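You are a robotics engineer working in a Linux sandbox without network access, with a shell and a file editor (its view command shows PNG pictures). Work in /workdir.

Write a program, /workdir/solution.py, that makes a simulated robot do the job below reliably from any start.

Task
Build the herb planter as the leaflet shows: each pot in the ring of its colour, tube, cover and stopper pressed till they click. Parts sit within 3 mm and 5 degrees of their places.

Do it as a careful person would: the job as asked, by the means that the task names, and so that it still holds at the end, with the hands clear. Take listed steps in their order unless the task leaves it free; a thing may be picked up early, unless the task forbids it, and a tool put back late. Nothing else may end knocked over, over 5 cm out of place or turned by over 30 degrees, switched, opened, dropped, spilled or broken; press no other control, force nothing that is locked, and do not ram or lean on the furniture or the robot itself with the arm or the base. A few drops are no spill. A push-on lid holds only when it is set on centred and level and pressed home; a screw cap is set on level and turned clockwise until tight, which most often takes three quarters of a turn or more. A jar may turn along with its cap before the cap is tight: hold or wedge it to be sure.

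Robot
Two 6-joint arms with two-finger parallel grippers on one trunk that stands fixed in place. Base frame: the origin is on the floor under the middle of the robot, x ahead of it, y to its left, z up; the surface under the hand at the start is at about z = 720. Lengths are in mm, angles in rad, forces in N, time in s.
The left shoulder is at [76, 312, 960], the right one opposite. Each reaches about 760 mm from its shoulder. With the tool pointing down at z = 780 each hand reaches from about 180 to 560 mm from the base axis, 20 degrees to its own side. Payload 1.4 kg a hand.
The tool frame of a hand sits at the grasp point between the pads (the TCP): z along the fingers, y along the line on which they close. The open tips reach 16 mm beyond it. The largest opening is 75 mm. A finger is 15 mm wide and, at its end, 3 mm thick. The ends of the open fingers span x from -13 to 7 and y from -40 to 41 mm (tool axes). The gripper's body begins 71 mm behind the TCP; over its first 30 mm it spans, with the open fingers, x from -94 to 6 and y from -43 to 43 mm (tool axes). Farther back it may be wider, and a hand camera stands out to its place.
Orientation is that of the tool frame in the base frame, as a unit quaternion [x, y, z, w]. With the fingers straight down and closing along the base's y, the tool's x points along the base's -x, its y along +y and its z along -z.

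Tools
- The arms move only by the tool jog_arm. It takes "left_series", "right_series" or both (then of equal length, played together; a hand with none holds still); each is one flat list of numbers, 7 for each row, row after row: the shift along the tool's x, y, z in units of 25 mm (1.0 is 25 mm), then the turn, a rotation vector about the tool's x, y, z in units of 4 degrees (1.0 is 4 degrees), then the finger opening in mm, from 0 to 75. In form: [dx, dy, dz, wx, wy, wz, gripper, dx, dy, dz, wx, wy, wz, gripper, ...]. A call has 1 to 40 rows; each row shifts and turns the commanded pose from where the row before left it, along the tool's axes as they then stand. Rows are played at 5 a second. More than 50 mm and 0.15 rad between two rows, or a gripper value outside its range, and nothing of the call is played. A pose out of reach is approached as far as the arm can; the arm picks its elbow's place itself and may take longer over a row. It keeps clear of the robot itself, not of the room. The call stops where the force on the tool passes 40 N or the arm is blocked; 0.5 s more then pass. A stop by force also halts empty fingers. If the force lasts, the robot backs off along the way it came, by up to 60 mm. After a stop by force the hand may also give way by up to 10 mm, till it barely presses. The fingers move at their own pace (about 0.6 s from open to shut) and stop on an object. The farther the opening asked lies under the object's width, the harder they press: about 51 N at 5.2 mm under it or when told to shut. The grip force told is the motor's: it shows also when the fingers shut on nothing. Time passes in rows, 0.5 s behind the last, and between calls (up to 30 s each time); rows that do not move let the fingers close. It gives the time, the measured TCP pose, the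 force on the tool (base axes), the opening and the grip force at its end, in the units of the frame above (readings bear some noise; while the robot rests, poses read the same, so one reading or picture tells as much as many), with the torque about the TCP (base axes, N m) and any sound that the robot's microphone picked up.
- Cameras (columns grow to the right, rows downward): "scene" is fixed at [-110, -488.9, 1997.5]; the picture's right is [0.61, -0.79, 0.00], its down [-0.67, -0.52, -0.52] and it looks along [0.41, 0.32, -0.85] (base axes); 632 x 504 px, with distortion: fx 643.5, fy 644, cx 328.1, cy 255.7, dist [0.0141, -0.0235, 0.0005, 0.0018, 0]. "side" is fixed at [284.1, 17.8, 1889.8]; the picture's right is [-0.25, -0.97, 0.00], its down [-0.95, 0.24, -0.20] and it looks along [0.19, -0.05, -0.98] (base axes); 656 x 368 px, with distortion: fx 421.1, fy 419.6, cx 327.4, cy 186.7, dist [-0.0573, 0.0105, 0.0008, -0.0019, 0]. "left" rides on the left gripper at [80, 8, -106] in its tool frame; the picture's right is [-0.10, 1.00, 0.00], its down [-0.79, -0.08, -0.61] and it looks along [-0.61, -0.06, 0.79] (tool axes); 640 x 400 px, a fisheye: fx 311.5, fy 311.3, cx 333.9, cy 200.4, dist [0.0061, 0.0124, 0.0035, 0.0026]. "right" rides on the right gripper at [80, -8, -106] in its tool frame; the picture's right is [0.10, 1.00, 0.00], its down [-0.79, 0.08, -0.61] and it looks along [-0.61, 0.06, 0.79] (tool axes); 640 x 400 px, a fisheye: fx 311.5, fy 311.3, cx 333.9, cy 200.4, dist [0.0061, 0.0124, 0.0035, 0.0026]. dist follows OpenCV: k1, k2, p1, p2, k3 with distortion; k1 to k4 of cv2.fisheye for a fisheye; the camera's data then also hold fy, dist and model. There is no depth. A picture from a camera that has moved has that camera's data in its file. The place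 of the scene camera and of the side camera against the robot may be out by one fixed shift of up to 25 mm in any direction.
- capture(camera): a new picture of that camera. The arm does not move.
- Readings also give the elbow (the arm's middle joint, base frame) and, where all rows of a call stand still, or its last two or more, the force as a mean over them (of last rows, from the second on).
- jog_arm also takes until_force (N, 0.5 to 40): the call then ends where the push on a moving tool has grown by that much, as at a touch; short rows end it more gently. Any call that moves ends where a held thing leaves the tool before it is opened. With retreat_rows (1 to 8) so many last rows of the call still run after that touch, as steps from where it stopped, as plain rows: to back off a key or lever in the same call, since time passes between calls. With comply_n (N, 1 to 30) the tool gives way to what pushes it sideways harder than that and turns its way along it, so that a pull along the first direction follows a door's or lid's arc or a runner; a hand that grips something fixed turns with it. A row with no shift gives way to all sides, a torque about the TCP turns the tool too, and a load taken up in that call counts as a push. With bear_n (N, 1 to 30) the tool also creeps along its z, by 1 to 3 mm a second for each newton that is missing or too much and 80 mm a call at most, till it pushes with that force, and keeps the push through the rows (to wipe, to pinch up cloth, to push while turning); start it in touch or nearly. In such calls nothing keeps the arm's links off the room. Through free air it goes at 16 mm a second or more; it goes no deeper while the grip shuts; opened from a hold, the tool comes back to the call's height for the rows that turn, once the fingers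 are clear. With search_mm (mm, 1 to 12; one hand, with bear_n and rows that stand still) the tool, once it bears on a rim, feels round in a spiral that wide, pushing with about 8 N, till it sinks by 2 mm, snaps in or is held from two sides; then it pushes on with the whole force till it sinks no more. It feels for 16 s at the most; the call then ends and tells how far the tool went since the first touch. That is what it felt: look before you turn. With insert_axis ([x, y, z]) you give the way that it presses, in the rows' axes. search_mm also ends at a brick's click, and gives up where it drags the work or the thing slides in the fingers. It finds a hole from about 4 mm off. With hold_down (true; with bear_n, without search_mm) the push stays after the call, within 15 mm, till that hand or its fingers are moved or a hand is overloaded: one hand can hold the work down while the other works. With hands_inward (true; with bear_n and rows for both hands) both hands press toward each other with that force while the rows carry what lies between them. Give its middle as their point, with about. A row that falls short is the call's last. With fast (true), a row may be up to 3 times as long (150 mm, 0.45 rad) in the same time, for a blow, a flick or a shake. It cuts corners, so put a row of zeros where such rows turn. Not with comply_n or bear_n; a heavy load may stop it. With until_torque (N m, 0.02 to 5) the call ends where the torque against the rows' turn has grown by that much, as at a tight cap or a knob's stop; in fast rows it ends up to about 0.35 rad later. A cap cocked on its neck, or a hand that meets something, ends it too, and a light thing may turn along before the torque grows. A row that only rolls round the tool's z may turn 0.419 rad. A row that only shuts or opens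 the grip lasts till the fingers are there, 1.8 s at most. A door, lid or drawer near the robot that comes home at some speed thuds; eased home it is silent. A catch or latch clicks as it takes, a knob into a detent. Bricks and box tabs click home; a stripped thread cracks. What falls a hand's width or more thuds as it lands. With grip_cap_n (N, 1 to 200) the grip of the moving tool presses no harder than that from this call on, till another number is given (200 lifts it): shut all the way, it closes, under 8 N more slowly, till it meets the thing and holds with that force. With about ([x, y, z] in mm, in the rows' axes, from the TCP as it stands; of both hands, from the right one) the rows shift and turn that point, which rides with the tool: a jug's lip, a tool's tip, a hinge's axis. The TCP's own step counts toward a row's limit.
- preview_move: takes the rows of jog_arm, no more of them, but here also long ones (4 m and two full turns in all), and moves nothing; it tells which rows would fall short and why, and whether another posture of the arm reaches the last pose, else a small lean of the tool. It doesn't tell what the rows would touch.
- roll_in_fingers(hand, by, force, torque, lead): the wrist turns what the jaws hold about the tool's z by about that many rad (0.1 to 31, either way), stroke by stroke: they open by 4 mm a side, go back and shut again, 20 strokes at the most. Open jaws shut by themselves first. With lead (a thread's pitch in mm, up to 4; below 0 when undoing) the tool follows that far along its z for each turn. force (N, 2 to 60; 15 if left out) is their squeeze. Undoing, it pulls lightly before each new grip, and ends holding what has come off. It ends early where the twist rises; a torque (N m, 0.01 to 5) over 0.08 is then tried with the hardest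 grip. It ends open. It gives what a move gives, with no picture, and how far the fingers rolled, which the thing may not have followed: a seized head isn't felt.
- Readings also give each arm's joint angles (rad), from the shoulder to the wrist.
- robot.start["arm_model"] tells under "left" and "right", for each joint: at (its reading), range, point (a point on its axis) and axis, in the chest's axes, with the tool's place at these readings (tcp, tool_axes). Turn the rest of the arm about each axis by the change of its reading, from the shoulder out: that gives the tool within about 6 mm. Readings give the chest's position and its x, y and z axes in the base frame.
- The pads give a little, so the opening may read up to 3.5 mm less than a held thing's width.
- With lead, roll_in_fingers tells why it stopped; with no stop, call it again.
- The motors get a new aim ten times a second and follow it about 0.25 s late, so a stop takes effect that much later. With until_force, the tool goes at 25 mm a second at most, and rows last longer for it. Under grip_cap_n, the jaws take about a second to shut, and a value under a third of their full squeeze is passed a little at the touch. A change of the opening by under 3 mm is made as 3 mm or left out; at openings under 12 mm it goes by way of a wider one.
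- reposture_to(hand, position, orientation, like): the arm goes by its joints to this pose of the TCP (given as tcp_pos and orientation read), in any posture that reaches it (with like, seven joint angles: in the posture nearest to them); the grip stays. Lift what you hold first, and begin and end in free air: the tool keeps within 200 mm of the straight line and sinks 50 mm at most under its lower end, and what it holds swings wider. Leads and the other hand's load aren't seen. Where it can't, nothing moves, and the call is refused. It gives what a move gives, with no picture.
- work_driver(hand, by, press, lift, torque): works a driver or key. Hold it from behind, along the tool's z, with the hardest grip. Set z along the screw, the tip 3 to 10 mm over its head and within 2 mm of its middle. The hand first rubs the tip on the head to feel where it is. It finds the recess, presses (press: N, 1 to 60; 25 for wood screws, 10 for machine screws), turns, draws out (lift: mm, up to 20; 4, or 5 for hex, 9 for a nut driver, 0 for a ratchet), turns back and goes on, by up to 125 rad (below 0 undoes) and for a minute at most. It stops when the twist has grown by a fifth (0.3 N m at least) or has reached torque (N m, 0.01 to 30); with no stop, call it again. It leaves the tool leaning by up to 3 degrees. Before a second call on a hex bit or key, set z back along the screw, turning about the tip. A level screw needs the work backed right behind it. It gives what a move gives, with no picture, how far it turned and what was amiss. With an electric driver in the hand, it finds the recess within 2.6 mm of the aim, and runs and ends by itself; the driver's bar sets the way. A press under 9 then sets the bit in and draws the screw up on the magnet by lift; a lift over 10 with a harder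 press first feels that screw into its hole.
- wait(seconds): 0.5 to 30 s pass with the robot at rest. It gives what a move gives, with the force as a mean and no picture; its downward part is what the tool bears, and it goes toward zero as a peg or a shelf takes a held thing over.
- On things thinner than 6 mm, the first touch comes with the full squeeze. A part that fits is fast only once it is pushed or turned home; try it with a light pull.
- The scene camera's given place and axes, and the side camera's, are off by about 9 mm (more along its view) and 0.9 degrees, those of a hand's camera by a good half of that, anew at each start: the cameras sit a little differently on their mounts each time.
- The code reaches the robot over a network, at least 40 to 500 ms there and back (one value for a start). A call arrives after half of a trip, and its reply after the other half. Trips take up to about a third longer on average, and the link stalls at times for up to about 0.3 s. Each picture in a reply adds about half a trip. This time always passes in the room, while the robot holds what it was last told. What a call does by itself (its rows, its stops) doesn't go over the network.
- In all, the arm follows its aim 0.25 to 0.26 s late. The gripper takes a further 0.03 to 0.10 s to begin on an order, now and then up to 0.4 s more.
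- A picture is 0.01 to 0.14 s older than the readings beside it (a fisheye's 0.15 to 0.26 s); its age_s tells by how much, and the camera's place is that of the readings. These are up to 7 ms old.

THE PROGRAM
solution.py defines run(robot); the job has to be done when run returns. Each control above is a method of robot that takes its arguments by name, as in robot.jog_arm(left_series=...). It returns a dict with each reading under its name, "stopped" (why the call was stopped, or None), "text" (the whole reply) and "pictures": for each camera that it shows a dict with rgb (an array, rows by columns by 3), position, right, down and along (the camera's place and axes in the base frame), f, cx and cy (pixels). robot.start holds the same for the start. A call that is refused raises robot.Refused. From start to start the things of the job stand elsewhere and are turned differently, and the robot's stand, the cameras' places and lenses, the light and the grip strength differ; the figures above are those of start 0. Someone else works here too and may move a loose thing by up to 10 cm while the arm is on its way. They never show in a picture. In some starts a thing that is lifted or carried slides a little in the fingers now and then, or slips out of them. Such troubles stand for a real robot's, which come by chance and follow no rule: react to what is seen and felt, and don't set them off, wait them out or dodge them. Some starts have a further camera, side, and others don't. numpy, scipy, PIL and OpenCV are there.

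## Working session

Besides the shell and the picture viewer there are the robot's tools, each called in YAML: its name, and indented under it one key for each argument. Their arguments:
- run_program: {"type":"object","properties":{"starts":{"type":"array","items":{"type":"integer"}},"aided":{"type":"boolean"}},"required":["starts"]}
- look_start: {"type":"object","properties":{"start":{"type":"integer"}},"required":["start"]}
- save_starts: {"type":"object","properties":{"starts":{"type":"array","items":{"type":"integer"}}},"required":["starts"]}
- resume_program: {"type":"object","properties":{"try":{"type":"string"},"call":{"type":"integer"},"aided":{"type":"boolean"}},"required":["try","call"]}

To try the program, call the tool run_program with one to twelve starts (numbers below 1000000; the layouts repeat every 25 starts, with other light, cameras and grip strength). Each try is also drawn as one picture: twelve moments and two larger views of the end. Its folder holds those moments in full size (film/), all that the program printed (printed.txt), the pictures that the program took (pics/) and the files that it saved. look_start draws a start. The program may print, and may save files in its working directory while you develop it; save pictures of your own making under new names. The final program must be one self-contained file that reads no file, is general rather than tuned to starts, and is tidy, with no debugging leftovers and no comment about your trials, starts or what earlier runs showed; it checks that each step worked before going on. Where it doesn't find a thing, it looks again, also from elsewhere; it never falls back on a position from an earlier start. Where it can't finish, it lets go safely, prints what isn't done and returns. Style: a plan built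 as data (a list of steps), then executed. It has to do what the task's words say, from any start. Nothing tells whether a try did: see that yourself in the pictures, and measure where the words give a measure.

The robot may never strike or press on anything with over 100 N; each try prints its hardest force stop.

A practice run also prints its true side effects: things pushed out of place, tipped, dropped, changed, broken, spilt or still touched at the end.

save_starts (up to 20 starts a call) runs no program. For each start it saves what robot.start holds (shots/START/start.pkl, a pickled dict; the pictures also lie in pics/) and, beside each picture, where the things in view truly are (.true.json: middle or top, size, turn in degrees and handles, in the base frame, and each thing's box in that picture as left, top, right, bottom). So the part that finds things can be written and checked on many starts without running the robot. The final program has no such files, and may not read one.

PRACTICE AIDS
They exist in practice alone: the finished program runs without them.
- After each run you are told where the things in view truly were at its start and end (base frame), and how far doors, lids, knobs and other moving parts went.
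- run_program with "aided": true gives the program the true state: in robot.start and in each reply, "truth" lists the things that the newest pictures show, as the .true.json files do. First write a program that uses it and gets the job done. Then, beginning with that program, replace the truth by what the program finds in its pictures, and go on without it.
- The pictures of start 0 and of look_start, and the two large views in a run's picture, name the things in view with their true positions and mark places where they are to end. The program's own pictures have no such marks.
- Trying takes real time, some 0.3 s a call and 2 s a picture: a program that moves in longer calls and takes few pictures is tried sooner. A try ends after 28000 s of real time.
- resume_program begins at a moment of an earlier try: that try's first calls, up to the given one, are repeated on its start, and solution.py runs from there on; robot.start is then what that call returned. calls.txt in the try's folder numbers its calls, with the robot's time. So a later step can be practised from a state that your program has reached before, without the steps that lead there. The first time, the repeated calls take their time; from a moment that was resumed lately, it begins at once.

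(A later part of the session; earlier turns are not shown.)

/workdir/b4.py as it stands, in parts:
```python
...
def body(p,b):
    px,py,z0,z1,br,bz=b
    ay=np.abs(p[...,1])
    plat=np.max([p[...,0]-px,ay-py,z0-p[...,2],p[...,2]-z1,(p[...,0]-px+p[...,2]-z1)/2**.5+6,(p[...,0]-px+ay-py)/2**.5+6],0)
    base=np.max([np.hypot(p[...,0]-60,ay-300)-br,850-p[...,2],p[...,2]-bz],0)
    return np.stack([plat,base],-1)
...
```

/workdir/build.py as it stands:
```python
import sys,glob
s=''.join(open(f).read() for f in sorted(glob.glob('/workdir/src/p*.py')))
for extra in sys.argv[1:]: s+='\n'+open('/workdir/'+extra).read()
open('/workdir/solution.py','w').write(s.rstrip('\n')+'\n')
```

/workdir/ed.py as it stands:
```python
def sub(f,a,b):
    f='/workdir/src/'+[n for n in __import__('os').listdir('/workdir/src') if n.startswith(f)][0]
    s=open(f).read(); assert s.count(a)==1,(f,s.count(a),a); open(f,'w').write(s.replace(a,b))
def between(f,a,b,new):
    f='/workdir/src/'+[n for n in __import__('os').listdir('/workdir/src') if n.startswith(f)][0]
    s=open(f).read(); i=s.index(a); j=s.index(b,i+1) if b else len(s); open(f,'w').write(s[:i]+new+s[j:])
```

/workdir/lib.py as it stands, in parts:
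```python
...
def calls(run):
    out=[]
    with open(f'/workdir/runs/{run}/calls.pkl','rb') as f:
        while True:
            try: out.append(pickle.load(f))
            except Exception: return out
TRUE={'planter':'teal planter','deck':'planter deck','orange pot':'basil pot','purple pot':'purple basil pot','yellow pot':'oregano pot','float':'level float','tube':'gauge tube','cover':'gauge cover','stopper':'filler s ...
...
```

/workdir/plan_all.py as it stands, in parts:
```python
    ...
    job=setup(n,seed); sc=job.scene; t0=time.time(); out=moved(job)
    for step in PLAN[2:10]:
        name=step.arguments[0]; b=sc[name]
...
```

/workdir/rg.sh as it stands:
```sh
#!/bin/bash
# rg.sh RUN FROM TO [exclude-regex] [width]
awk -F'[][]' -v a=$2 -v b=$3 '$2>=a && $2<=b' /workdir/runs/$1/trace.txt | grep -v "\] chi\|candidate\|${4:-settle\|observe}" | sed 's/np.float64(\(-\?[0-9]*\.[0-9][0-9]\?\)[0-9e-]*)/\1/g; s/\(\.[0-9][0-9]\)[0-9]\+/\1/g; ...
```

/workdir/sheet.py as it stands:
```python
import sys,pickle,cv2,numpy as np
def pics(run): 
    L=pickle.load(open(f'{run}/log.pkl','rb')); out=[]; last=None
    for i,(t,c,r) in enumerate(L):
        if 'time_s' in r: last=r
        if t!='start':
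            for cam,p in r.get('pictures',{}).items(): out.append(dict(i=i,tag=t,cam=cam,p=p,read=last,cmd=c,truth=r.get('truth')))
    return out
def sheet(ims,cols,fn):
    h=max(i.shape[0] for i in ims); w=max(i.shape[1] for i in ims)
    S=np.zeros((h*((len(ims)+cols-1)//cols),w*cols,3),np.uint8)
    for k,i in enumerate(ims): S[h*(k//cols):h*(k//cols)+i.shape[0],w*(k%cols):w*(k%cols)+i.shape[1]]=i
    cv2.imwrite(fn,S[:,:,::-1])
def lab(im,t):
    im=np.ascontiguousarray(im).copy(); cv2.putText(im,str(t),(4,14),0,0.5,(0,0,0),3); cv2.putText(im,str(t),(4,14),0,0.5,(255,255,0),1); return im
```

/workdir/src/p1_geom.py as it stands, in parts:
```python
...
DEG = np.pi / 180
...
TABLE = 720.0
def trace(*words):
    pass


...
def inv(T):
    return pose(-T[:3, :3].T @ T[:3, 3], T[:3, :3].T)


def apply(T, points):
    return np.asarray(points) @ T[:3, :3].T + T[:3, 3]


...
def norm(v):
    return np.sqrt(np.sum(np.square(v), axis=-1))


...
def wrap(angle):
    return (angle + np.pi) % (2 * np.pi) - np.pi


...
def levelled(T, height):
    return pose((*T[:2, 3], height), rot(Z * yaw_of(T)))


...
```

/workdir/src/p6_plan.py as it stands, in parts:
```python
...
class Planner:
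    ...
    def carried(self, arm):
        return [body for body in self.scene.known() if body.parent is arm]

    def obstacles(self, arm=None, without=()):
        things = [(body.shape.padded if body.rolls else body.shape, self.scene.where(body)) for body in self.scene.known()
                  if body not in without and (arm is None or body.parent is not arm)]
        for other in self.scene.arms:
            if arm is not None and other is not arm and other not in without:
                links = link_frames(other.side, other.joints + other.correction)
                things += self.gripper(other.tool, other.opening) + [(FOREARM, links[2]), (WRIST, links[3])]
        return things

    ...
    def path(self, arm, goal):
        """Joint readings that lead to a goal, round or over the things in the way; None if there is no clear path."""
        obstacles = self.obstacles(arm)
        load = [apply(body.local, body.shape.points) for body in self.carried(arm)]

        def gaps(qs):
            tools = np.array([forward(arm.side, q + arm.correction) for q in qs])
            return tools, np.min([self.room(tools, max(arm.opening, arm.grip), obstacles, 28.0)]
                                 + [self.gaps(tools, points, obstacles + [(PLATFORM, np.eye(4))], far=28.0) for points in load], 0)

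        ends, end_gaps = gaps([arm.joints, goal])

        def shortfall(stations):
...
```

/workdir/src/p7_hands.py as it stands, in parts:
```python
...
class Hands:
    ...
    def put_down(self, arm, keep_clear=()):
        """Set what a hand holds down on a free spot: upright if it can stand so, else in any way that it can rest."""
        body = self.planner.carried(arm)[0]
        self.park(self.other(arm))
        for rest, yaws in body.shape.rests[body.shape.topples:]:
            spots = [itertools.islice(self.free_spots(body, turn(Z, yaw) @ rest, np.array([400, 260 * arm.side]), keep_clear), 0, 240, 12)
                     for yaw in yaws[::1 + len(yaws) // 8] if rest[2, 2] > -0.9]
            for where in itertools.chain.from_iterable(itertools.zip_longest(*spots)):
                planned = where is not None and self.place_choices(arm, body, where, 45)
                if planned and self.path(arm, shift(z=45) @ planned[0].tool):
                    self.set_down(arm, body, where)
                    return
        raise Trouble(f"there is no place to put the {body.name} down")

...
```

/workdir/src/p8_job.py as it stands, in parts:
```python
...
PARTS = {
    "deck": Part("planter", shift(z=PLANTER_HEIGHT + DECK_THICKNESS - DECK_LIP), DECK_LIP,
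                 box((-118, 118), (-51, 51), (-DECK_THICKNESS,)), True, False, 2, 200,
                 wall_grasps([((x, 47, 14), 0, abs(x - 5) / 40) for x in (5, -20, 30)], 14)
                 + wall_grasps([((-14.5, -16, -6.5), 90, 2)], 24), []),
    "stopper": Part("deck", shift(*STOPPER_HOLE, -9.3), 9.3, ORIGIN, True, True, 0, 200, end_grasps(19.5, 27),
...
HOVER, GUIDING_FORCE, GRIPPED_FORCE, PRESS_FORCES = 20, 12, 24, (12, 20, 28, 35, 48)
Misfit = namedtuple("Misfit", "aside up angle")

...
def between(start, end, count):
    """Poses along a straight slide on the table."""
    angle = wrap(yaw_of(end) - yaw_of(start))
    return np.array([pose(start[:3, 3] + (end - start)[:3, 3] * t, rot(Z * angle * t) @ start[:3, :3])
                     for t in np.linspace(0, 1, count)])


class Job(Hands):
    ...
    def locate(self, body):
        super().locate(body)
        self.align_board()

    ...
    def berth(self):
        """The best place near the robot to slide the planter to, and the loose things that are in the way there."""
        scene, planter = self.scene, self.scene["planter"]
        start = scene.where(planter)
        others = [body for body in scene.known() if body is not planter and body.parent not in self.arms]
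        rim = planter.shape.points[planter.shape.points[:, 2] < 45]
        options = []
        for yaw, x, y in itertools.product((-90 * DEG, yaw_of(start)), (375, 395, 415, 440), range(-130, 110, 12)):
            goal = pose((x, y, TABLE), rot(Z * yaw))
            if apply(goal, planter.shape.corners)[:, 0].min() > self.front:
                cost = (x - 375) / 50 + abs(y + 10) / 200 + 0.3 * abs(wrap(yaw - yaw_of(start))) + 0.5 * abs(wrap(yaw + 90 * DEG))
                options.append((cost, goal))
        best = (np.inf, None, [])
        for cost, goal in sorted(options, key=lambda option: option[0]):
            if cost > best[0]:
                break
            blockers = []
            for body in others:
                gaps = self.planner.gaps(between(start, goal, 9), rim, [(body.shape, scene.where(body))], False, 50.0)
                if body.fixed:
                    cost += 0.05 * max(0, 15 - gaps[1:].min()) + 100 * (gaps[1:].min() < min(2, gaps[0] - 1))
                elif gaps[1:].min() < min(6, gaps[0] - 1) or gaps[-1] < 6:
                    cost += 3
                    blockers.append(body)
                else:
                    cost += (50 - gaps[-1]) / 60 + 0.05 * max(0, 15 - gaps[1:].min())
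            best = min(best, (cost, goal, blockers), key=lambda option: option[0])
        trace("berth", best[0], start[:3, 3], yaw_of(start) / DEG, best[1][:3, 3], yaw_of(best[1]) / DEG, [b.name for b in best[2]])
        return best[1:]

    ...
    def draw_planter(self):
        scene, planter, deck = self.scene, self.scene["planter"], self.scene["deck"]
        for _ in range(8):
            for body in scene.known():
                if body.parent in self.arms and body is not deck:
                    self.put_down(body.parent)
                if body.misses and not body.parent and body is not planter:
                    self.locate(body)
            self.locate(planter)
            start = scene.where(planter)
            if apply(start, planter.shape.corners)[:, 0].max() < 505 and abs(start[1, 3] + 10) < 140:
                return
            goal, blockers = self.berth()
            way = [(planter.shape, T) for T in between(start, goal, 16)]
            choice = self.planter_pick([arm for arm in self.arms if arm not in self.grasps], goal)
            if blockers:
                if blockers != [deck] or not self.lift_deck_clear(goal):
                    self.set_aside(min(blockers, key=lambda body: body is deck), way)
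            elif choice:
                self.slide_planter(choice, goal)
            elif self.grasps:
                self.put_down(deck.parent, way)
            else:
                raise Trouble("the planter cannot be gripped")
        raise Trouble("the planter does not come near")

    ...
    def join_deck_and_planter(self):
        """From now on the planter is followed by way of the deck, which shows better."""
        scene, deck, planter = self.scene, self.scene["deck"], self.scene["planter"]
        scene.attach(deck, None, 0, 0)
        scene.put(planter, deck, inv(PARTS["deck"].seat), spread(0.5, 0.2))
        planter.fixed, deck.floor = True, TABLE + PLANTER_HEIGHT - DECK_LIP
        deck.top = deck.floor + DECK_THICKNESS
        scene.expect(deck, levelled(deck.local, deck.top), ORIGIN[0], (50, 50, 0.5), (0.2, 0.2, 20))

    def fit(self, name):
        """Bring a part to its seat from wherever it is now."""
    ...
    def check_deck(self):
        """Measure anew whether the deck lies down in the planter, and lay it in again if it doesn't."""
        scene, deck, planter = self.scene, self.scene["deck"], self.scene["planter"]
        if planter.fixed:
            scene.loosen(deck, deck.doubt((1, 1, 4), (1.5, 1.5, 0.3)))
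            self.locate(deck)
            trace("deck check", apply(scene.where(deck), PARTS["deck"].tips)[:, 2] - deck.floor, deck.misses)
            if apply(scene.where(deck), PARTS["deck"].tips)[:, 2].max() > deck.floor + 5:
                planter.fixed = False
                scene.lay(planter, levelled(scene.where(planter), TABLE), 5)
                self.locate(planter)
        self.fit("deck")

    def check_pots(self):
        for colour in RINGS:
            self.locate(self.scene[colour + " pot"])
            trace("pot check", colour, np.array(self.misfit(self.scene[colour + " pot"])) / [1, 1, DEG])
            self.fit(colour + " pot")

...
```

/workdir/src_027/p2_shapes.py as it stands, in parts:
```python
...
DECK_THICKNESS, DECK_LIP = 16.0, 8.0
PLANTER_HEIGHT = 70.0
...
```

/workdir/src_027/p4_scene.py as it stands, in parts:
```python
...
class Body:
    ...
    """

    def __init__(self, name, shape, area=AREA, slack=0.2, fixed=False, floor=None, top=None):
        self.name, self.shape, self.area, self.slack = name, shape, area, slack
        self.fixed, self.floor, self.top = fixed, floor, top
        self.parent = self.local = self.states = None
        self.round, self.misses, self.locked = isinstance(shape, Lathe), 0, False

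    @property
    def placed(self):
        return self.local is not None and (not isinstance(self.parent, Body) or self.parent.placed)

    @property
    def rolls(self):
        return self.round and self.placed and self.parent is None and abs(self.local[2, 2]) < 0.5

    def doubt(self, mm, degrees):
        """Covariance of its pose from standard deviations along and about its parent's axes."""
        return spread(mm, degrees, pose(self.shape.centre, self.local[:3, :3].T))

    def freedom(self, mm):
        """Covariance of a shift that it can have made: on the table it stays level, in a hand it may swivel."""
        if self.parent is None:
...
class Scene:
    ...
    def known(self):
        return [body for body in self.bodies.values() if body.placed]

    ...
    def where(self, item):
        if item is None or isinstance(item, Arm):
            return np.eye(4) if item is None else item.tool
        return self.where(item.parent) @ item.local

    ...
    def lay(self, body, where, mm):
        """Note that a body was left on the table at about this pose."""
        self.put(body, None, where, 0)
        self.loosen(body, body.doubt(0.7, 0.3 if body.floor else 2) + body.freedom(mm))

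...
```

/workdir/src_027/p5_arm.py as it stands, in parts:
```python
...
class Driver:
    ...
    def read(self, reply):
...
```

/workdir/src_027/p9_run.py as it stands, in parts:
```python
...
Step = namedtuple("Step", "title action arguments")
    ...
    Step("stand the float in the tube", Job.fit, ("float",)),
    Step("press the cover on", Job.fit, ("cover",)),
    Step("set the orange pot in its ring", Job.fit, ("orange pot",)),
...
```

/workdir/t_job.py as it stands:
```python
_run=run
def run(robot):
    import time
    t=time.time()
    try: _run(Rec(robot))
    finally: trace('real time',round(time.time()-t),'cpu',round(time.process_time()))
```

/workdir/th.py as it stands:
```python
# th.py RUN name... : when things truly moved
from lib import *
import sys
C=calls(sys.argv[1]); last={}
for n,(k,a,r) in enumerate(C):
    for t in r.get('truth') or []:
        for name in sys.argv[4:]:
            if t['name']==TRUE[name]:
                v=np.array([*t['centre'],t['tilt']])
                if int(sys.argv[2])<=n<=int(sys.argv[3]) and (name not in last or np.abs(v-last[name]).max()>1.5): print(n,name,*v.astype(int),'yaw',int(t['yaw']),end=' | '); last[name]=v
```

View /workdir/v/a.jpg

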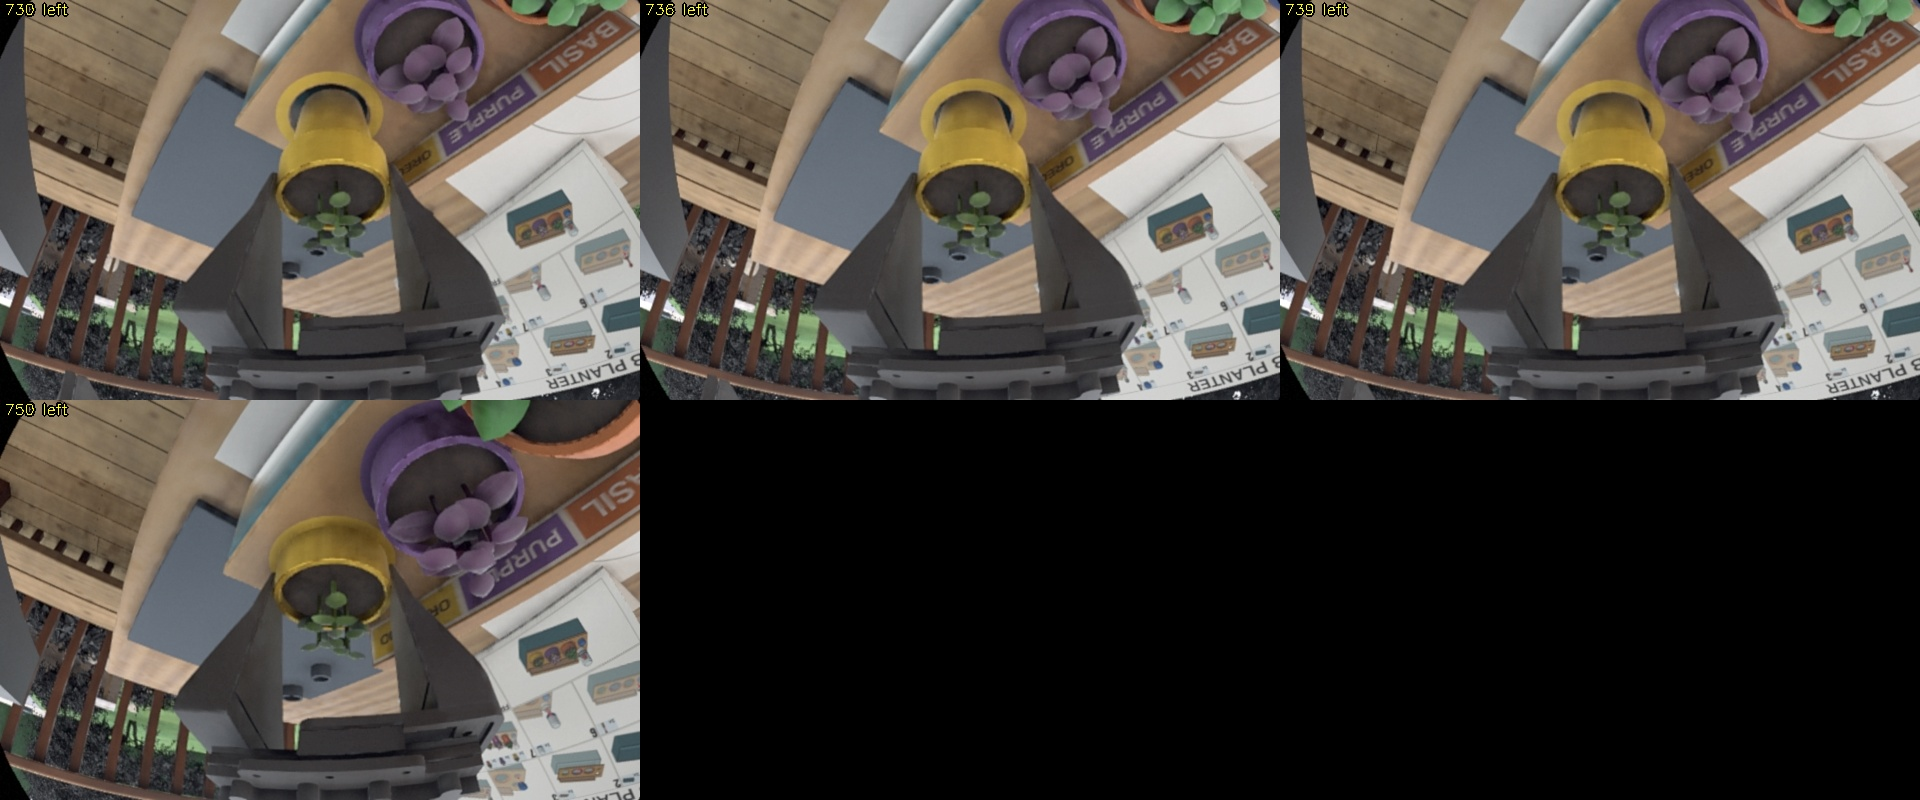

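```bash
cd /workdir; export OMP_NUM_THREADS=1; cat > jolt.py <<'EOF'
# jolts of the deck / seated pots after the deck is in
from lib import *
import sys,re
for run in [r for a in sys.argv[1:] for r in sorted(glob.glob('/workdir/runs/'+a+('*' if '_' not in a else '')))]:
    name=run.split('/')[-1]; tr=open(run+'/trace.txt').read()
    done={m[2]:int(m[1]) for m in re.finditer(r'\[(\d+)\] DONE \w+ the (\w+)',tr)}
    if 'deck' not in done: continue
    first=min(int(m[1]) for m in re.finditer(r'\[(\d+)\] DONE lay',tr)); last={}; out=[]; C=calls(name)
    end=done.get('yellow',len(C))
    for n,(k,a,r) in enumerate(C[:end+1]):
        T={t['name']:t for t in r.get('truth') or []}; ev=[]
        for nm in ('deck','orange pot','purple pot'):
            t=T.get(TRUE[nm])
            if not t: continue
            if n>(first if nm=='deck' else done.get(nm.split()[0],1e9)) and nm in last:
                p=last[nm]; d=np.array(t['centre'])-p['centre']
                if abs(d[2])>1.5 or abs(t['tilt']-p['tilt'])>1.5 or (nm=='deck' and norm(d)>2.5) or (nm!='deck' and abs(wrap((t['yaw']-p['yaw'])*DEG))>8*DEG): ev.append('%s%s t%d y%d'%(nm[:4],d.astype(int),t['tilt'],wrap((t['yaw']-p['yaw'])*DEG)/DEG))
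            last[nm]=t
        if ev:
            step=min([(v,kk) for kk,v in done.items() if v>=n],default=(0,'?'))[1]
            h=[T[TRUE[step+' pot']]['centre'][2]] if step+' pot' in TRUE and TRUE[step+' pot'] in T else ''
            out.append('   %d %s %s %s F%s'%(n,step,h,' '.join(ev),r.get(('left' if 'right_series' not in a else 'right')+'_force')))
    print(name); print('\n'.join(out[:7])) if out else 0
EOF
python jolt.py 025 027 028 2>&1 | sed 's/  */ /g' | cut -c1-150
```

```text
025_start10
025_start11
025_start13
 318 tube deck[0 1 2] t1 y0 F[-2.5, 1.5, -1.9]
 322 tube deck[ 0 0 -2] t0 y0 F[-1.6, 1.0, -0.2]
025_start2
 733 float deck[-1 -1 4] t3 y0 F[-0.6, -1.3, 1.8]
 734 float deck[ 0 0 -4] t0 y0 F[-0.2, -0.6, -1.8]
025_start23
025_start3
025_start8
027_start1
 855 yellow [798.0] purp[-1 0 0] t0 y-8 F[-1.0, 0.5, -1.8]
027_start10
 355 tube deck[-4 -1 0] t0 y0 F[-1.3, 0.0, 0.7]
027_start12
027_start13
027_start14
027_start4
027_start6
027_start9
028_start16
 675 purple [827.0] oran[-2 0 5] t12 y57 F[2.8, -2.8, -1.5]
 676 purple [827.0] oran[ 0 1 -5] t0 y0 F[2.1, -1.9, -1.2]
 744 yellow [801.0] deck[-4 -1 0] t0 y0 purp[-6 0 0] t0 y-58 F[-4.7, 5.3, -0.4]
 745 yellow [802.0] deck[-1 0 2] t1 y0 oran[-10 -5 30] t17 y2 purp[-1 -3 12] t16 y24 F[-4.1, 5.0, -0.6]
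 746 yellow [798.0] deck[-2 1 -2] t0 y2 oran[-16 -7 -8] t60 y59 purp[ 0 3 -12] t0 y20 F[1.5, -1.4, 10.8]
028_start17
028_start18
 459 float deck[-5 1 7] t4 y-2 F[-0.5, 0.5, 1.6]
 601 cover deck[ 2 0 -6] t0 y0 F[2.5, -1.0, 3.2]
028_start19
028_start21
028_start22
 378 float deck[-6 0 7] t4 y-2 F[0.7, -0.6, 1.7]
028_start24
028_start9
```

```bash
cd /workdir; export OMP_NUM_THREADS=1; bash rg.sh 028_start22 355 392 "settle\|observe\|in hand" 190; python th.py 028_start22 365 392 float deck tube; echo; bash rg.sh 028_start18 435 472 "settle\|observe\|in hand" 190; python th.py 028_start18 450 472 float deck tube;  python - <<'EOF'
from lib import *
print()
for run,R in (('028_start22',range(372,386)),('028_start18',range(453,467))):
  C=calls(run)
  for n in R:
    k,a,r=C[n]
    if 'time_s' in r:
        print(n,k,{x:len(v)//7 for x,v in a.items() if 'series' in x},r['right_tcp_pos'],r['right_force'],r['right_gripper_width'],r['left_tcp_pos'])
EOF
```

```text
[358] lookers 2
[370] peck float 0 bias 0.0 [-0.89 1.99 -3.19] [ 1.69 0.22 -5.4 ] 0.8 [0.9, -0.2, 1.4]
[374] further [ 0.46 -12.65 0.2 ] [-3.1, -3.6, -1.1]
[377] home float 0 [ 1.69 55.84 0.25] [0.7, 0.1, 1.2]
[379] home float 0 [ 0.52 41.12 0.05] [0.0, 0.3, 1.0]
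[381] home float 0 [ 0.67 26.55 0.13] [-1.0, 0.4, 1.7]
[383] home float 0 [ 1.53 12.02 0.38] [0.0, 0.4, 1.9]
[385] home float 0 [0.46 6.63 0.24] [-0.9, -0.8, 4.1]
[386] before release float [1.89 1.37 1.76]
[391] released float [ 0.61 -0.28 1.41] T:float [402.0, 89.0, 793.0] y-43 t4 T:tube [400.0, 89.0, 783.0] y104 t4
[391] DONE stand the float in the tube
365 deck 380 -9 803 0 yaw -90 | 365 float 405 90 889 1 yaw -44 | 365 tube 403 91 780 0 yaw 107 | 367 float 404 91 866 1 yaw -44 | 371 float 403 91 858 2 yaw -44 | 376 float 404 92 843 1 yaw -44 | 378 deck 374 -9 810 4 yaw -93 | 378 float 403 90 828 3 yaw -44 | 378 tube 400 89 783 4 yaw 104 | 380 float 402 89 814 3 yaw -44 | 382 float 401 89 798 3 yaw -43 | 384 float 401 90 793 3 yaw -43 | 
[438] peck float 0 bias 0.0 [ 3.39 -1.34 1.64] [-2.1 -4.94 1.5 ] 5.2 [-0.2, -0.1, 5.4]
[451] peck float 1 bias 2.6 [-0.97 2.04 -3.81] [-0.18 0.51 -5.52] 0.5 [0.5, -0.2, 1.6]
[455] further [ 0.21 -13.72 0.53] [1.6, 2.1, 0.1]
[458] home float 0 [ 0.7 51.46 0.33] [0.6, 1.2, 0.3]
[460] home float 0 [ 1.88 35.61 0.18] [-0.2, -0.1, 2.0]
[462] home float 0 [ 1.47 20.07 0.08] [-1.1, -0.9, 0.9]
[464] home float 0 [3.17 4.99 0.2 ] [-0.4, -1.3, 4.3]
[465] before release float [ 1.71 -0.9 0.55]
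[471] released float [ 0.6 -1.33 1.68] T:float [392.0, 85.0, 793.0] y-59 t4 T:tube [390.0, 85.0, 783.0] y86 t4
[471] DONE stand the float in the tube
450 deck 371 -14 803 0 yaw -90 | 450 float 393 87 865 1 yaw -59 | 450 tube 394 86 780 0 yaw 88 | 452 float 392 87 858 1 yaw -59 | 457 float 392 87 841 1 yaw -59 | 459 deck 366 -13 810 4 yaw -92 | 459 float 392 86 825 1 yaw -59 | 459 tube 390 85 783 4 yaw 86 | 461 float 391 86 809 1 yaw -59 | 463 float 390 85 793 1 yaw -59 | 467 float 392 85 793 4 yaw -59 | 
372 wait {} [400.5, 84.4, 911.9] [-3.1, -3.6, -1.1] 12.1 [370.7, 202.8, 873.3]
375 jog_arm {'left_series': 14} [400.6, 84.6, 912.1] [-2.1, -3.5, -0.1] 12.1 [253.7, 417.0, 964.0]
376 jog_arm {'right_series': 5} [400.8, 84.9, 897.2] [0.0, 0.0, 0.2] 12.1 [248.8, 417.2, 965.6]
377 wait {} [400.8, 84.9, 896.9] [0.7, 0.1, 1.2] 12.1 [248.9, 417.3, 965.7]
378 jog_arm {'right_series': 3} [400.3, 84.5, 882.3] [0.7, -0.6, 1.7] 12.1 [249.1, 417.4, 965.9]
379 wait {} [400.3, 84.5, 882.1] [0.0, 0.3, 1.0] 12.1 [249.2, 417.5, 966.1]
380 jog_arm {'right_series': 3} [400.1, 82.8, 867.5] [-0.1, 0.2, 1.1] 12.1 [249.3, 417.6, 966.3]
381 wait {} [400.1, 82.9, 867.3] [-1.0, 0.4, 1.7] 12.1 [249.4, 417.8, 966.5]
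382 jog_arm {'right_series': 3} [399.2, 83.4, 852.1] [-0.3, -0.4, 0.8] 12.1 [249.5, 417.9, 966.6]
383 wait {} [399.2, 83.6, 852.0] [0.0, 0.4, 1.9] 12.1 [249.5, 418.0, 966.8]
384 jog_arm {'right_series': 3} [400.2, 83.6, 846.7] [-0.9, -0.1, 4.1] 12.1 [249.5, 418.3, 966.6]
385 wait {} [400.4, 83.8, 846.7] [-0.9, -0.8, 4.1] 12.1 [249.6, 418.4, 966.7]
453 wait {} [391.3, 76.0, 903.8] [1.6, 2.1, 0.1] 12.0 [351.3, 227.9, 892.8]
456 jog_arm {'left_series': 14} [391.1, 76.1, 903.7] [1.2, 2.7, 1.0] 12.0 [263.8, 405.9, 956.9]
457 jog_arm {'right_series': 6} [391.2, 75.2, 886.7] [0.3, 0.9, 1.2] 12.0 [260.6, 406.9, 958.6]
458 wait {} [391.2, 75.1, 886.5] [0.6, 1.2, 0.3] 12.0 [260.7, 407.0, 958.7]
459 jog_arm {'right_series': 4} [389.9, 75.6, 871.1] [-0.5, 0.5, 1.6] 12.0 [260.8, 407.1, 958.8]
460 wait {} [389.8, 75.7, 870.8] [-0.2, -0.1, 2.0] 12.0 [260.9, 407.2, 959.0]
461 jog_arm {'right_series': 4} [389.8, 74.4, 854.6] [-0.2, 0.5, 1.3] 12.0 [261.0, 407.3, 959.1]
462 wait {} [389.8, 74.4, 854.3] [-1.1, -0.9, 0.9] 12.0 [261.1, 407.3, 959.3]
463 jog_arm {'right_series': 3} [388.0, 74.8, 839.3] [0.1, 0.7, 3.2] 12.0 [261.2, 407.4, 959.4]
464 wait {} [388.0, 74.8, 839.3] [-0.4, -1.3, 4.3] 12.0 [261.2, 407.5, 959.5]
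466 jog_arm {'right_series': 2} [387.6, 75.7, 839.8] [0.4, -1.4, 0.6] 12.0 [261.3, 407.6, 959.7]
```

```bash
cd /workdir; export OMP_NUM_THREADS=1; bash rg.sh 028_start22 676 1262 "settle" 150 | grep -v "search deck 0 0" | head -70; python th.py 028_start22 660 1290 deck planter; echo; python th.py 025_start2 725 740 float
```

```text
[676] observe right {'deck': 0.83, 'orange pot': 0.77, 'purple pot': 0.98, 'yellow pot': 1.0, 'cover': 0.83, 'tube': 0.83}
[676] fetch deck right 1.50 18 [ -0.08 -0.81 -0.58 -1. 0.05 0.08 -0.03 0.59 -0.81 433.72 -28.7 818.98]
[680] observe right {'deck': 0.97, 'orange pot': 0.91, 'purple pot': 0.86, 'yellow pot': 0.98, 'cover': 0.97, 'tube': 0.97}
[683] observe right {'deck': 0.82, 'purple pot': 0.87, 'yellow pot': 0.98, 'cover': 0.82, 'tube': 0.82}
[690] observe right {'deck': 0.85, 'purple pot': 0.94, 'yellow pot': 0.99, 'cover': 0.85, 'tube': 0.85}
[690] take miss deck [-0.63 1.41 1.82] 0 room 8.5
[691] gripped 12.5 52.7
[694] observe right {'deck': 0.9, 'orange pot': 0.85, 'purple pot': 0.94, 'yellow pot': 0.94}
[694] in hand deck 0.89 [-0.97 0.84 -1.33 0.02 0. 0.01]
[698] observe right {'deck': 0.86, 'purple pot': 0.92, 'yellow pot': 1.0}
[698] in hand deck 0.86 [-1.82 1.01 0.52 0.03 0.05 0. ]
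[709] observe right {'deck': None, 'orange pot': 0, 'purple pot': 0, 'stopper': 0}
[713] observe right {'deck': None, 'planter': 0.62, 'orange pot': 0, 'purple pot': 0, 'yellow pot': 0, 'cover': 0}
[717] observe right {'deck': None, 'orange pot': 0, 'purple pot': 0, 'yellow pot': 0.77, 'cover': 0, 'stopper': 0}
[800] TROUBLE check that the deck still lies flat the deck is not to be seen 
[805] observe right {'deck': None, 'planter': 0.69, 'orange pot': 0, 'purple pot': 0.59, 'yellow pot': 0.92}
[809] observe right {'deck': None, 'orange pot': 0.64, 'purple pot': 0.68, 'yellow pot': 0.93, 'cover': 0, 'stopper': 0}
[813] observe right {'deck': None, 'orange pot': 0, 'purple pot': 0.56, 'yellow pot': 0.94, 'stopper': 0}
[896] TROUBLE check that the deck still lies flat the deck is not to be seen 
[901] observe right {'deck': None, 'planter': 0.6, 'orange pot': 0, 'purple pot': 0.64, 'yellow pot': 1.0}
[905] observe right {'deck': None, 'orange pot': 0, 'purple pot': 0.84, 'yellow pot': 0.9, 'cover': 0, 'stopper': 0}
[909] observe right {'deck': None, 'orange pot': 0, 'purple pot': 0.99, 'yellow pot': 0.97, 'cover': 0, 'stopper': 0}
[992] TROUBLE check that the deck still lies flat the deck is not to be seen 
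[997] observe right {'deck': None, 'planter': 0.57, 'orange pot': 0, 'purple pot': 0.83, 'yellow pot': 0.98}
[1001] observe right {'deck': 0.58, 'orange pot': 0, 'purple pot': 0.96, 'yellow pot': 0.95, 'cover': 0}
[1005] observe right {'deck': None, 'orange pot': 0.58, 'purple pot': 0.89, 'yellow pot': 0.94, 'cover': 0}
[1088] fetch deck right 1.04 18 [ -0.67 0.45 -0.59 0.56 0.83 -0.01 0.49 -0.34 -0.81 370.08 -339.26 772.6 ]
[1093] observe right {'deck': None, 'purple pot': 0.77, 'yellow pot': 0.96, 'cover': 0}
[1093] TROUBLE check that the deck still lies flat the deck is not before the fingers 
[1098] observe right {'deck': 0.66, 'orange pot': 0, 'purple pot': 0.99, 'yellow pot': 1.0, 'stopper': 0}
[1102] observe right {'deck': None, 'orange pot': 0.64, 'purple pot': 0.9, 'yellow pot': 0.92, 'cover': 0}
[1106] observe right {'deck': None, 'planter': 0.57, 'purple pot': 0.95, 'yellow pot': 0.96}
[1189] fetch deck right 1.07 18 [ -0.67 0.44 -0.6 0.56 0.83 -0.01 0.49 -0.34 -0.8 370.09 -339.43 773.98]
[1194] observe right {'deck': 0.56, 'purple pot': 0.92, 'yellow pot': 0.95, 'cover': 0}
[1197] observe right {'deck': 0.65, 'purple pot': 0.94, 'yellow pot': 0.96}
[1205] descent [ 0.46 -0.02 1.92]
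[1206] observe right {'deck': None, 'purple pot': 0.92, 'yellow pot': 0.93}
[1206] take miss deck [-2. 1.59 1.72] 22 room 3.5
[1213] descent [-0.6 1.54 1.33]
[1214] observe right {'deck': None, 'purple pot': 0.9, 'yellow pot': 0.94}
[1214] take miss deck [-5.36 2.52 2.55] 22 room 3.5
[1220] descent [ 1.04 -1.17 -0.47]
[1221] observe right {'deck': None, 'purple pot': 0.75, 'yellow pot': 0.95}
[1221] take miss deck [-3.4 0.12 0.21] 22 room 3.5
[1222] gripped 12.5 52.8
[1225] observe right {'deck': 0.57, 'yellow pot': 0}
[1225] in hand deck 0.57 [-4.4 0.46 5.05 0.04 0.06 -0. ]
[1229] observe right {'planter': None, 'deck': 0.6, 'yellow pot': 0}
[1229] in hand deck 0.59 [-4.44 0.48 6.75 0.03 0.1 -0.01]
[1230] lookers 2
[1233] observe right {'planter': None, 'deck': 0.66, 'yellow pot': 0}
[1233] in hand deck 0.65 [-4.57 0.52 6.96 0.03 0.1 -0.01]
[1234] observe left {'planter': 0.97, 'deck': 0.94, 'orange pot': 0.68, 'cover': 0.67, 'tube': 0.94, 'stopper': 1.0}
[1244] dipped [-1.46 -4.59 12.86 -1.38 -4.79 6.38 -1.46 -4.81 12.19 -1.38 -5.02 5.7 ]
[1250] observe right {'planter': None, 'deck': 0.69, 'yellow pot': 0}
[1250] in hand deck 0.68 [-4.51 0.43 8.73 0.02 0.12 -0. ]
[1251] observe left {'planter': 0.9, 'deck': 0.65, 'orange pot': 0.92, 'cover': 0.71, 'tube': 0.71, 'stopper': 1.0}
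[1251] level [-1.96 1.44 0.01 -2.51 1.43 1.22 -1.97 2.71 -0.47 -2.51 2.7 0.74] [-1.0, -1.5, 10.9]
[1254] observe right {'planter': None, 'deck': 0.62, 'yellow pot': 0}
[1254] in hand deck 0.62 [-4.84 0.43 9.02 0.01 0.12 -0.01]
[1255] observe left {'planter': 0.75, 'deck': 0.71, 'orange pot': 0.96, 'cover': 0.62, 'tube': 0.62, 'stopper': 1.0}
[1255] before release deck [4.21 2.56 1. ]
[1260] observe right {'planter': None, 'deck': 0.8, 'yellow pot': 0, 'cover': 0.96, 'tube': 0.96}
[1261] observe left {'planter': 0.87, 'deck': 0.8, 'orange pot': 0.85, 'cover': 0.76, 'tube': 0.76, 'stopper': 0.97}
[1261] released deck [3.88 2.37 0.92] T:deck [379.0, -11.0, 803.0] y-91 t0 T:planter [379.0, -10.0, 755.0] y-91 t0
[1261] DONE check that the deck still lies flat
660 planter 378 -9 755 0 yaw -91 | 660 deck 378 -9 808 4 yaw -92 | 692 deck 373 -16 839 6 yaw -92 | 695 deck 365 -301 792 3 yaw 145 | 698 deck 367 -301 791 3 yaw 145 | 699 deck 384 -306 776 13 yaw 144 | 700 deck 401 -307 777 13 yaw 145 | 702 deck 403 -307 778 13 yaw 145 | 704 deck 405 -304 776 12 yaw 146 | 1212 deck 408 -305 776 12 yaw 147 | 1215 deck 410 -305 776 12 yaw 147 | 1218 deck 413 -305 776 12 yaw 147 | 1222 deck 414 -307 776 12 yaw 148 | 1223 deck 390 -308 809 9 yaw 148 | 1226 deck 370 -15 832 4 yaw -91 | 1227 deck 375 -12 832 4 yaw -91 | 1231 deck 369 -8 825 4 yaw -91 | 1235 deck 374 -8 817 5 yaw -91 | 1239 deck 372 -7 816 6 yaw -92 | 1243 deck 374 -5 813 5 yaw -92 | 1245 deck 382 -11 815 7 yaw -92 | 1246 deck 379 -11 805 2 yaw -92 | 1248 deck 379 -11 804 0 yaw -92 | 
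725 float 417 98 867 0 yaw -94 | 726 float 416 97 862 0 yaw -94 | 731 float 416 97 848 0 yaw -93 | 733 float 416 97 834 0 yaw -93 | 735 float 415 97 819 0 yaw -93 | 737 float 416 97 804 0 yaw -93 | 739 float 415 97 793 0 yaw -92 | 
```

```bash
cd /workdir; export OMP_NUM_THREADS=1; python - <<'EOF'
from ed import *
sub('p4','''    @property
    def rolls(self):''','''    @property
    def holder(self):
        """The arm that carries it, if any, even by way of another body."""
        return self.parent.holder if isinstance(self.parent, Body) else self.parent

    @property
    def rolls(self):''')
sub('p6','(arm is None or body.parent is not arm)]','(arm is None or body.holder is not arm)]')
sub('p6','''        load = [apply(body.local, body.shape.points) for body in self.carried(arm)]
''','''        load = [apply(inv(arm.tool) @ self.scene.where(body), body.shape.points) for body in self.scene.known() if body.holder is arm]
''')
sub('p8','''        planter.fixed, deck.floor = True, TABLE + PLANTER_HEIGHT - DECK_LIP
''','''        planter.fixed, planter.misses, deck.floor = True, 0, TABLE + PLANTER_HEIGHT - DECK_LIP
''')
between('p8','            if apply(scene.where(deck), PARTS["deck"].tips)[:, 2].max() > deck.floor + 5:','    def check_pots','''            if apply(scene.where(deck), PARTS["deck"].tips)[:, 2].max() > deck.floor + 4.5:
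                planter.fixed = False
                scene.lay(planter, levelled(scene.where(planter), TABLE), 5)
                self.locate(planter)
        self.fit("deck")

''')
sub('p9','''    Step("press the cover on"''','''    Step("check that the deck lies flat", Job.check_deck, ()),
    Step("press the cover on"''')
EOF
grep -n "def fit" -A28 src/p8_job.py | head -5; bash rg.sh 028_start24 43 325 "settle\|observe\|in hand" 170 | head -50; python th.py 028_start24 43 325 planter deck
```

```text
468:    def fit(self, name):
469-        """Bring a part to its seat from wherever it is now."""
470-        body, base = self.scene[name], self.scene["planter" if name == "deck" else "deck"]
471-        for _ in range(8):
472-            if base.misses and body.parent is not base:
[43] search planter 1.77 [ -0. 0. 1. 545.67 11.71 719.85]
[43] search deck 1.59 [ -0.01 0. 1. 340.27 -241.42 746.57]
[43] search orange pot 0.99 [ 0. -0.01 1. 377.55 171.43 737.66]
[43] search purple pot 1.15 [ 0. -0. 1. 294.2 200.71 737.37]
[43] search yellow pot 1.33 [ 0.03 -0. 1. 583.64 277.49 734.32]
[43] search float 1.65 [ -0.03 0.01 1. 527.74 -316.17 729.91]
[43] search cover 0.81 [ 0.83 -0.55 -0. 556.65 -205.22 750.1 ]
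[43] search tube 1.18 [ -0.76 0.65 0.04 571.4 -402.13 749.16]
[43] search stopper 0.71 [ -0. 0.01 1. 477.99 278.82 729.94]
[43] DONE find the things
[51] berth 3.08 [541.97 2.42 719.44] -83.92 [440. 2. 720.] -83.92 []
[61] take miss planter [-1.23 -0.8 -0.33] 0 room 20.0
[62] gripped 4.8 56.3
[75] berth 2.99 [455.17 4.59 720.03] -82.48 [440. 14. 720.] -82.48 []
[80] TROUBLE draw the planter near the planter is not before the fingers 
[92] search planter 1.08 [ 0. -0. 1. 502.65 -20.78 720.17]
[92] berth 3.00 [502.65 -20.78 720.17] -82.44 [440. 14. 720.] -82.44 []
[106] take miss planter [-0.13 0.26 -1.8 ] 0 room 20.0
[107] gripped 4.8 56.3
[121] berth 3.31 [454.7 3.68 720.2 ] -83.81 [440. 14. 720.] -83.81 []
[133] take miss planter [-0.65 -1.07 -0.26] 0 room 20.0
[134] gripped 4.8 56.1
[148] berth 3.43 [452.37 4.83 720.37] -84.96 [375. -10. 720.] -90.0 ['deck']
[168] take miss deck [ 1.35 -1.07 -0.53] 0 room 20.0
[169] gripped 12.5 55.8
[181] berth 0.43 [451.39 5.44 720.17] -85.05 [375. -10. 720.] -90.0 []
[194] take miss planter [-0.3 0.08 -0.68] 0 room 20.0
[195] gripped 4.8 56.0
[208] DONE draw the planter near
[227] fetch deck right 1.98 18 [ -0.67 -0.74 0.01 -0.74 0.67 0.01 -0.01 0. -1. 358.74 -258.74 770.29]
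[241] take miss deck [-1.06 0.58 -0.98] 0 room 19.3
[242] gripped 12.5 56.1
[263] fetch deck left 0.35 18 [ -0.81 0. -0.58 -0. 1. 0. 0.58 0. -0.81 365.44 -184.32 767.74]
[282] take miss deck [-0.33 1. -0.42] 0 room 6.6
[283] gripped 12.5 55.4
[291] lookers 2
[305] dipped [-5.83 -1.9 18.49 -6.8 -2.08 12.47 -5.94 -0.06 11.46 -6.91 -0.24 5.44]
[312] level [ 3.51 1.99 -1.73 4.27 1.97 0.09 3.5 0.2 -0.96 4.26 0.19 0.86] [2.5, -0.3, 8.8]
[316] before release deck [5.45 1.54 0.92]
[322] released deck [4.84 1.25 0.86] T:deck [399.0, -13.0, 803.0] y-88 t0 T:planter [399.0, -12.0, 755.0] y-88 t0
[322] DONE lay the deck into the planter
43 planter 545 1 755 0 yaw -84 | 43 deck 344 -239 751 0 yaw -88 | 63 planter 459 3 757 2 yaw -82 | 66 planter 460 3 755 0 yaw -82 | 77 planter 507 -20 755 0 yaw -82 | 108 planter 459 2 756 1 yaw -84 | 135 planter 457 3 755 0 yaw -85 | 170 deck 344 -240 797 0 yaw -88 | 173 deck 243 -458 940 1 yaw -20 | 174 deck 248 -461 938 1 yaw -20 | 196 planter 399 -11 757 2 yaw -88 | 197 planter 397 -11 757 2 yaw -88 | 199 planter 398 -11 755 0 yaw -88 | 210 deck 394 -290 795 1 yaw 48 | 211 deck 398 -289 794 0 yaw 48 | 214 deck 397 -289 761 0 yaw 48 | 215 deck 397 -290 752 0 yaw 48 | 243 deck 395 -291 797 0 yaw 48 | 246 deck 402 -230 795 1 yaw 3 | 247 deck 399 -229 795 0 yaw 0 | 250 deck 400 -229 760 0 yaw 0 | 251 deck 400 -229 752 0 yaw 0 | 283 deck 400 -231 752 0 yaw 0 | 284 deck 393 -219 773 4 yaw 0 | 287 deck 399 -8 824 5 yaw -85 | 288 deck 403 -12 828 2 yaw -88 | 296 deck 394 -6 830 6 yaw -88 | 298 deck 396 -6 830 6 yaw -88 | 302 deck 398 -8 830 5 yaw -88 | 304 deck 398 -8 816 5 yaw -88 | 306 deck 402 -13 815 7 yaw -88 | 307 deck 400 -13 807 3 yaw -88 | 309 deck 399 -13 803 0 yaw -88 | 
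```

```bash
cd /workdir; export OMP_NUM_THREADS=1; python - <<'EOF'
from ed import *
sub('p8','(375, 395, 415, 440), range','(375, 395, 415, 432), range')
sub('p8','''            if apply(goal, planter.shape.corners)[:, 0].min() > self.front:
''','''            span = apply(goal, planter.shape.corners)[:, 0]
            if span.min() > self.front and span.max() < REACH - 20:
''')
sub('p8','[:, 0].max() < 505 and','[:, 0].max() < REACH and')
sub('p8','Misfit = namedtuple','REACH = 515  # all of the planter has to be this near for the parts to be put in with ease\nMisfit = namedtuple')
sub('p7','for yaw in yaws[::1 + len(yaws) // 8] if','for yaw in sorted(yaws[::1 + len(yaws) // 8], key=np.sin) if')
EOF
python plan_all.py 0 $(seq 0 24) 2>&1 | tail -25
```

```text
Traceback (most recent call last):
  File "/workdir/plan_all.py", line 46, in <module>
    name=step.arguments[0]; b=sc[name]
         ~~~~~~~~~~~~~~^^^
IndexError: tuple index out of range
```

```bash
cd /workdir; export OMP_NUM_THREADS=1; sed -i 's/for step in PLAN\[2:10\]:/for step in [s for s in PLAN if s.arguments]:/' plan_all.py; (python plan_all.py 0 $(seq 0 12) > /tmp/a.txt 2>&1 &) ; python plan_all.py 0 $(seq 13 24) > /tmp/b.txt 2>&1; sleep 20; cat /tmp/a.txt /tmp/b.txt
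```

```text
0 375,-46 10s
1 375,38 13s
2 375,-10 stop:l-3.2@619,156 13s
3 375,2 12s
4 375,-46 11s
5 375,14 tube:r-1.9@616,-408 cove:r-2.0@509,-402 11s
6 375,-130 tube:r-3.8@578,-546 11s
7 375,-46 12s
8 aside yellow pot True 375,-10 yell:l-4.0@315,295 20s
9 375,-130 11s
10 375,-46 13s
11 aside yellow pot True 375,-10 tube:r-4.8@535,-368 oran:lPUT1.1@687,237 19s
12 375,-10 tube:r-2.3@489,-373 12s
13 375,2 deck:rPUT-0.5@270,-291 14s
14 375,-34 deck:rPUT-0.5@263,-396 yell:l-2.5@623,328 12s
15 375,-94 13s
16 375,2 10s
17 375,-70 14s
18 375,-10 13s
19 375,-34 tube:r-1.3@504,-444 12s
20 aside orange pot True 375,-10 19s
21 395,-70 tube:r-3.1@671,-372 12s
22 375,-10 14s
23 375,2 yell:l-3.6@661,322 12s
24 375,-10 tube:r-2.8@547,-372 7s
```

```bash
cd /workdir; python build.py rec.py t_job.py && python -c "import solution"
```

```text
(no output)
```

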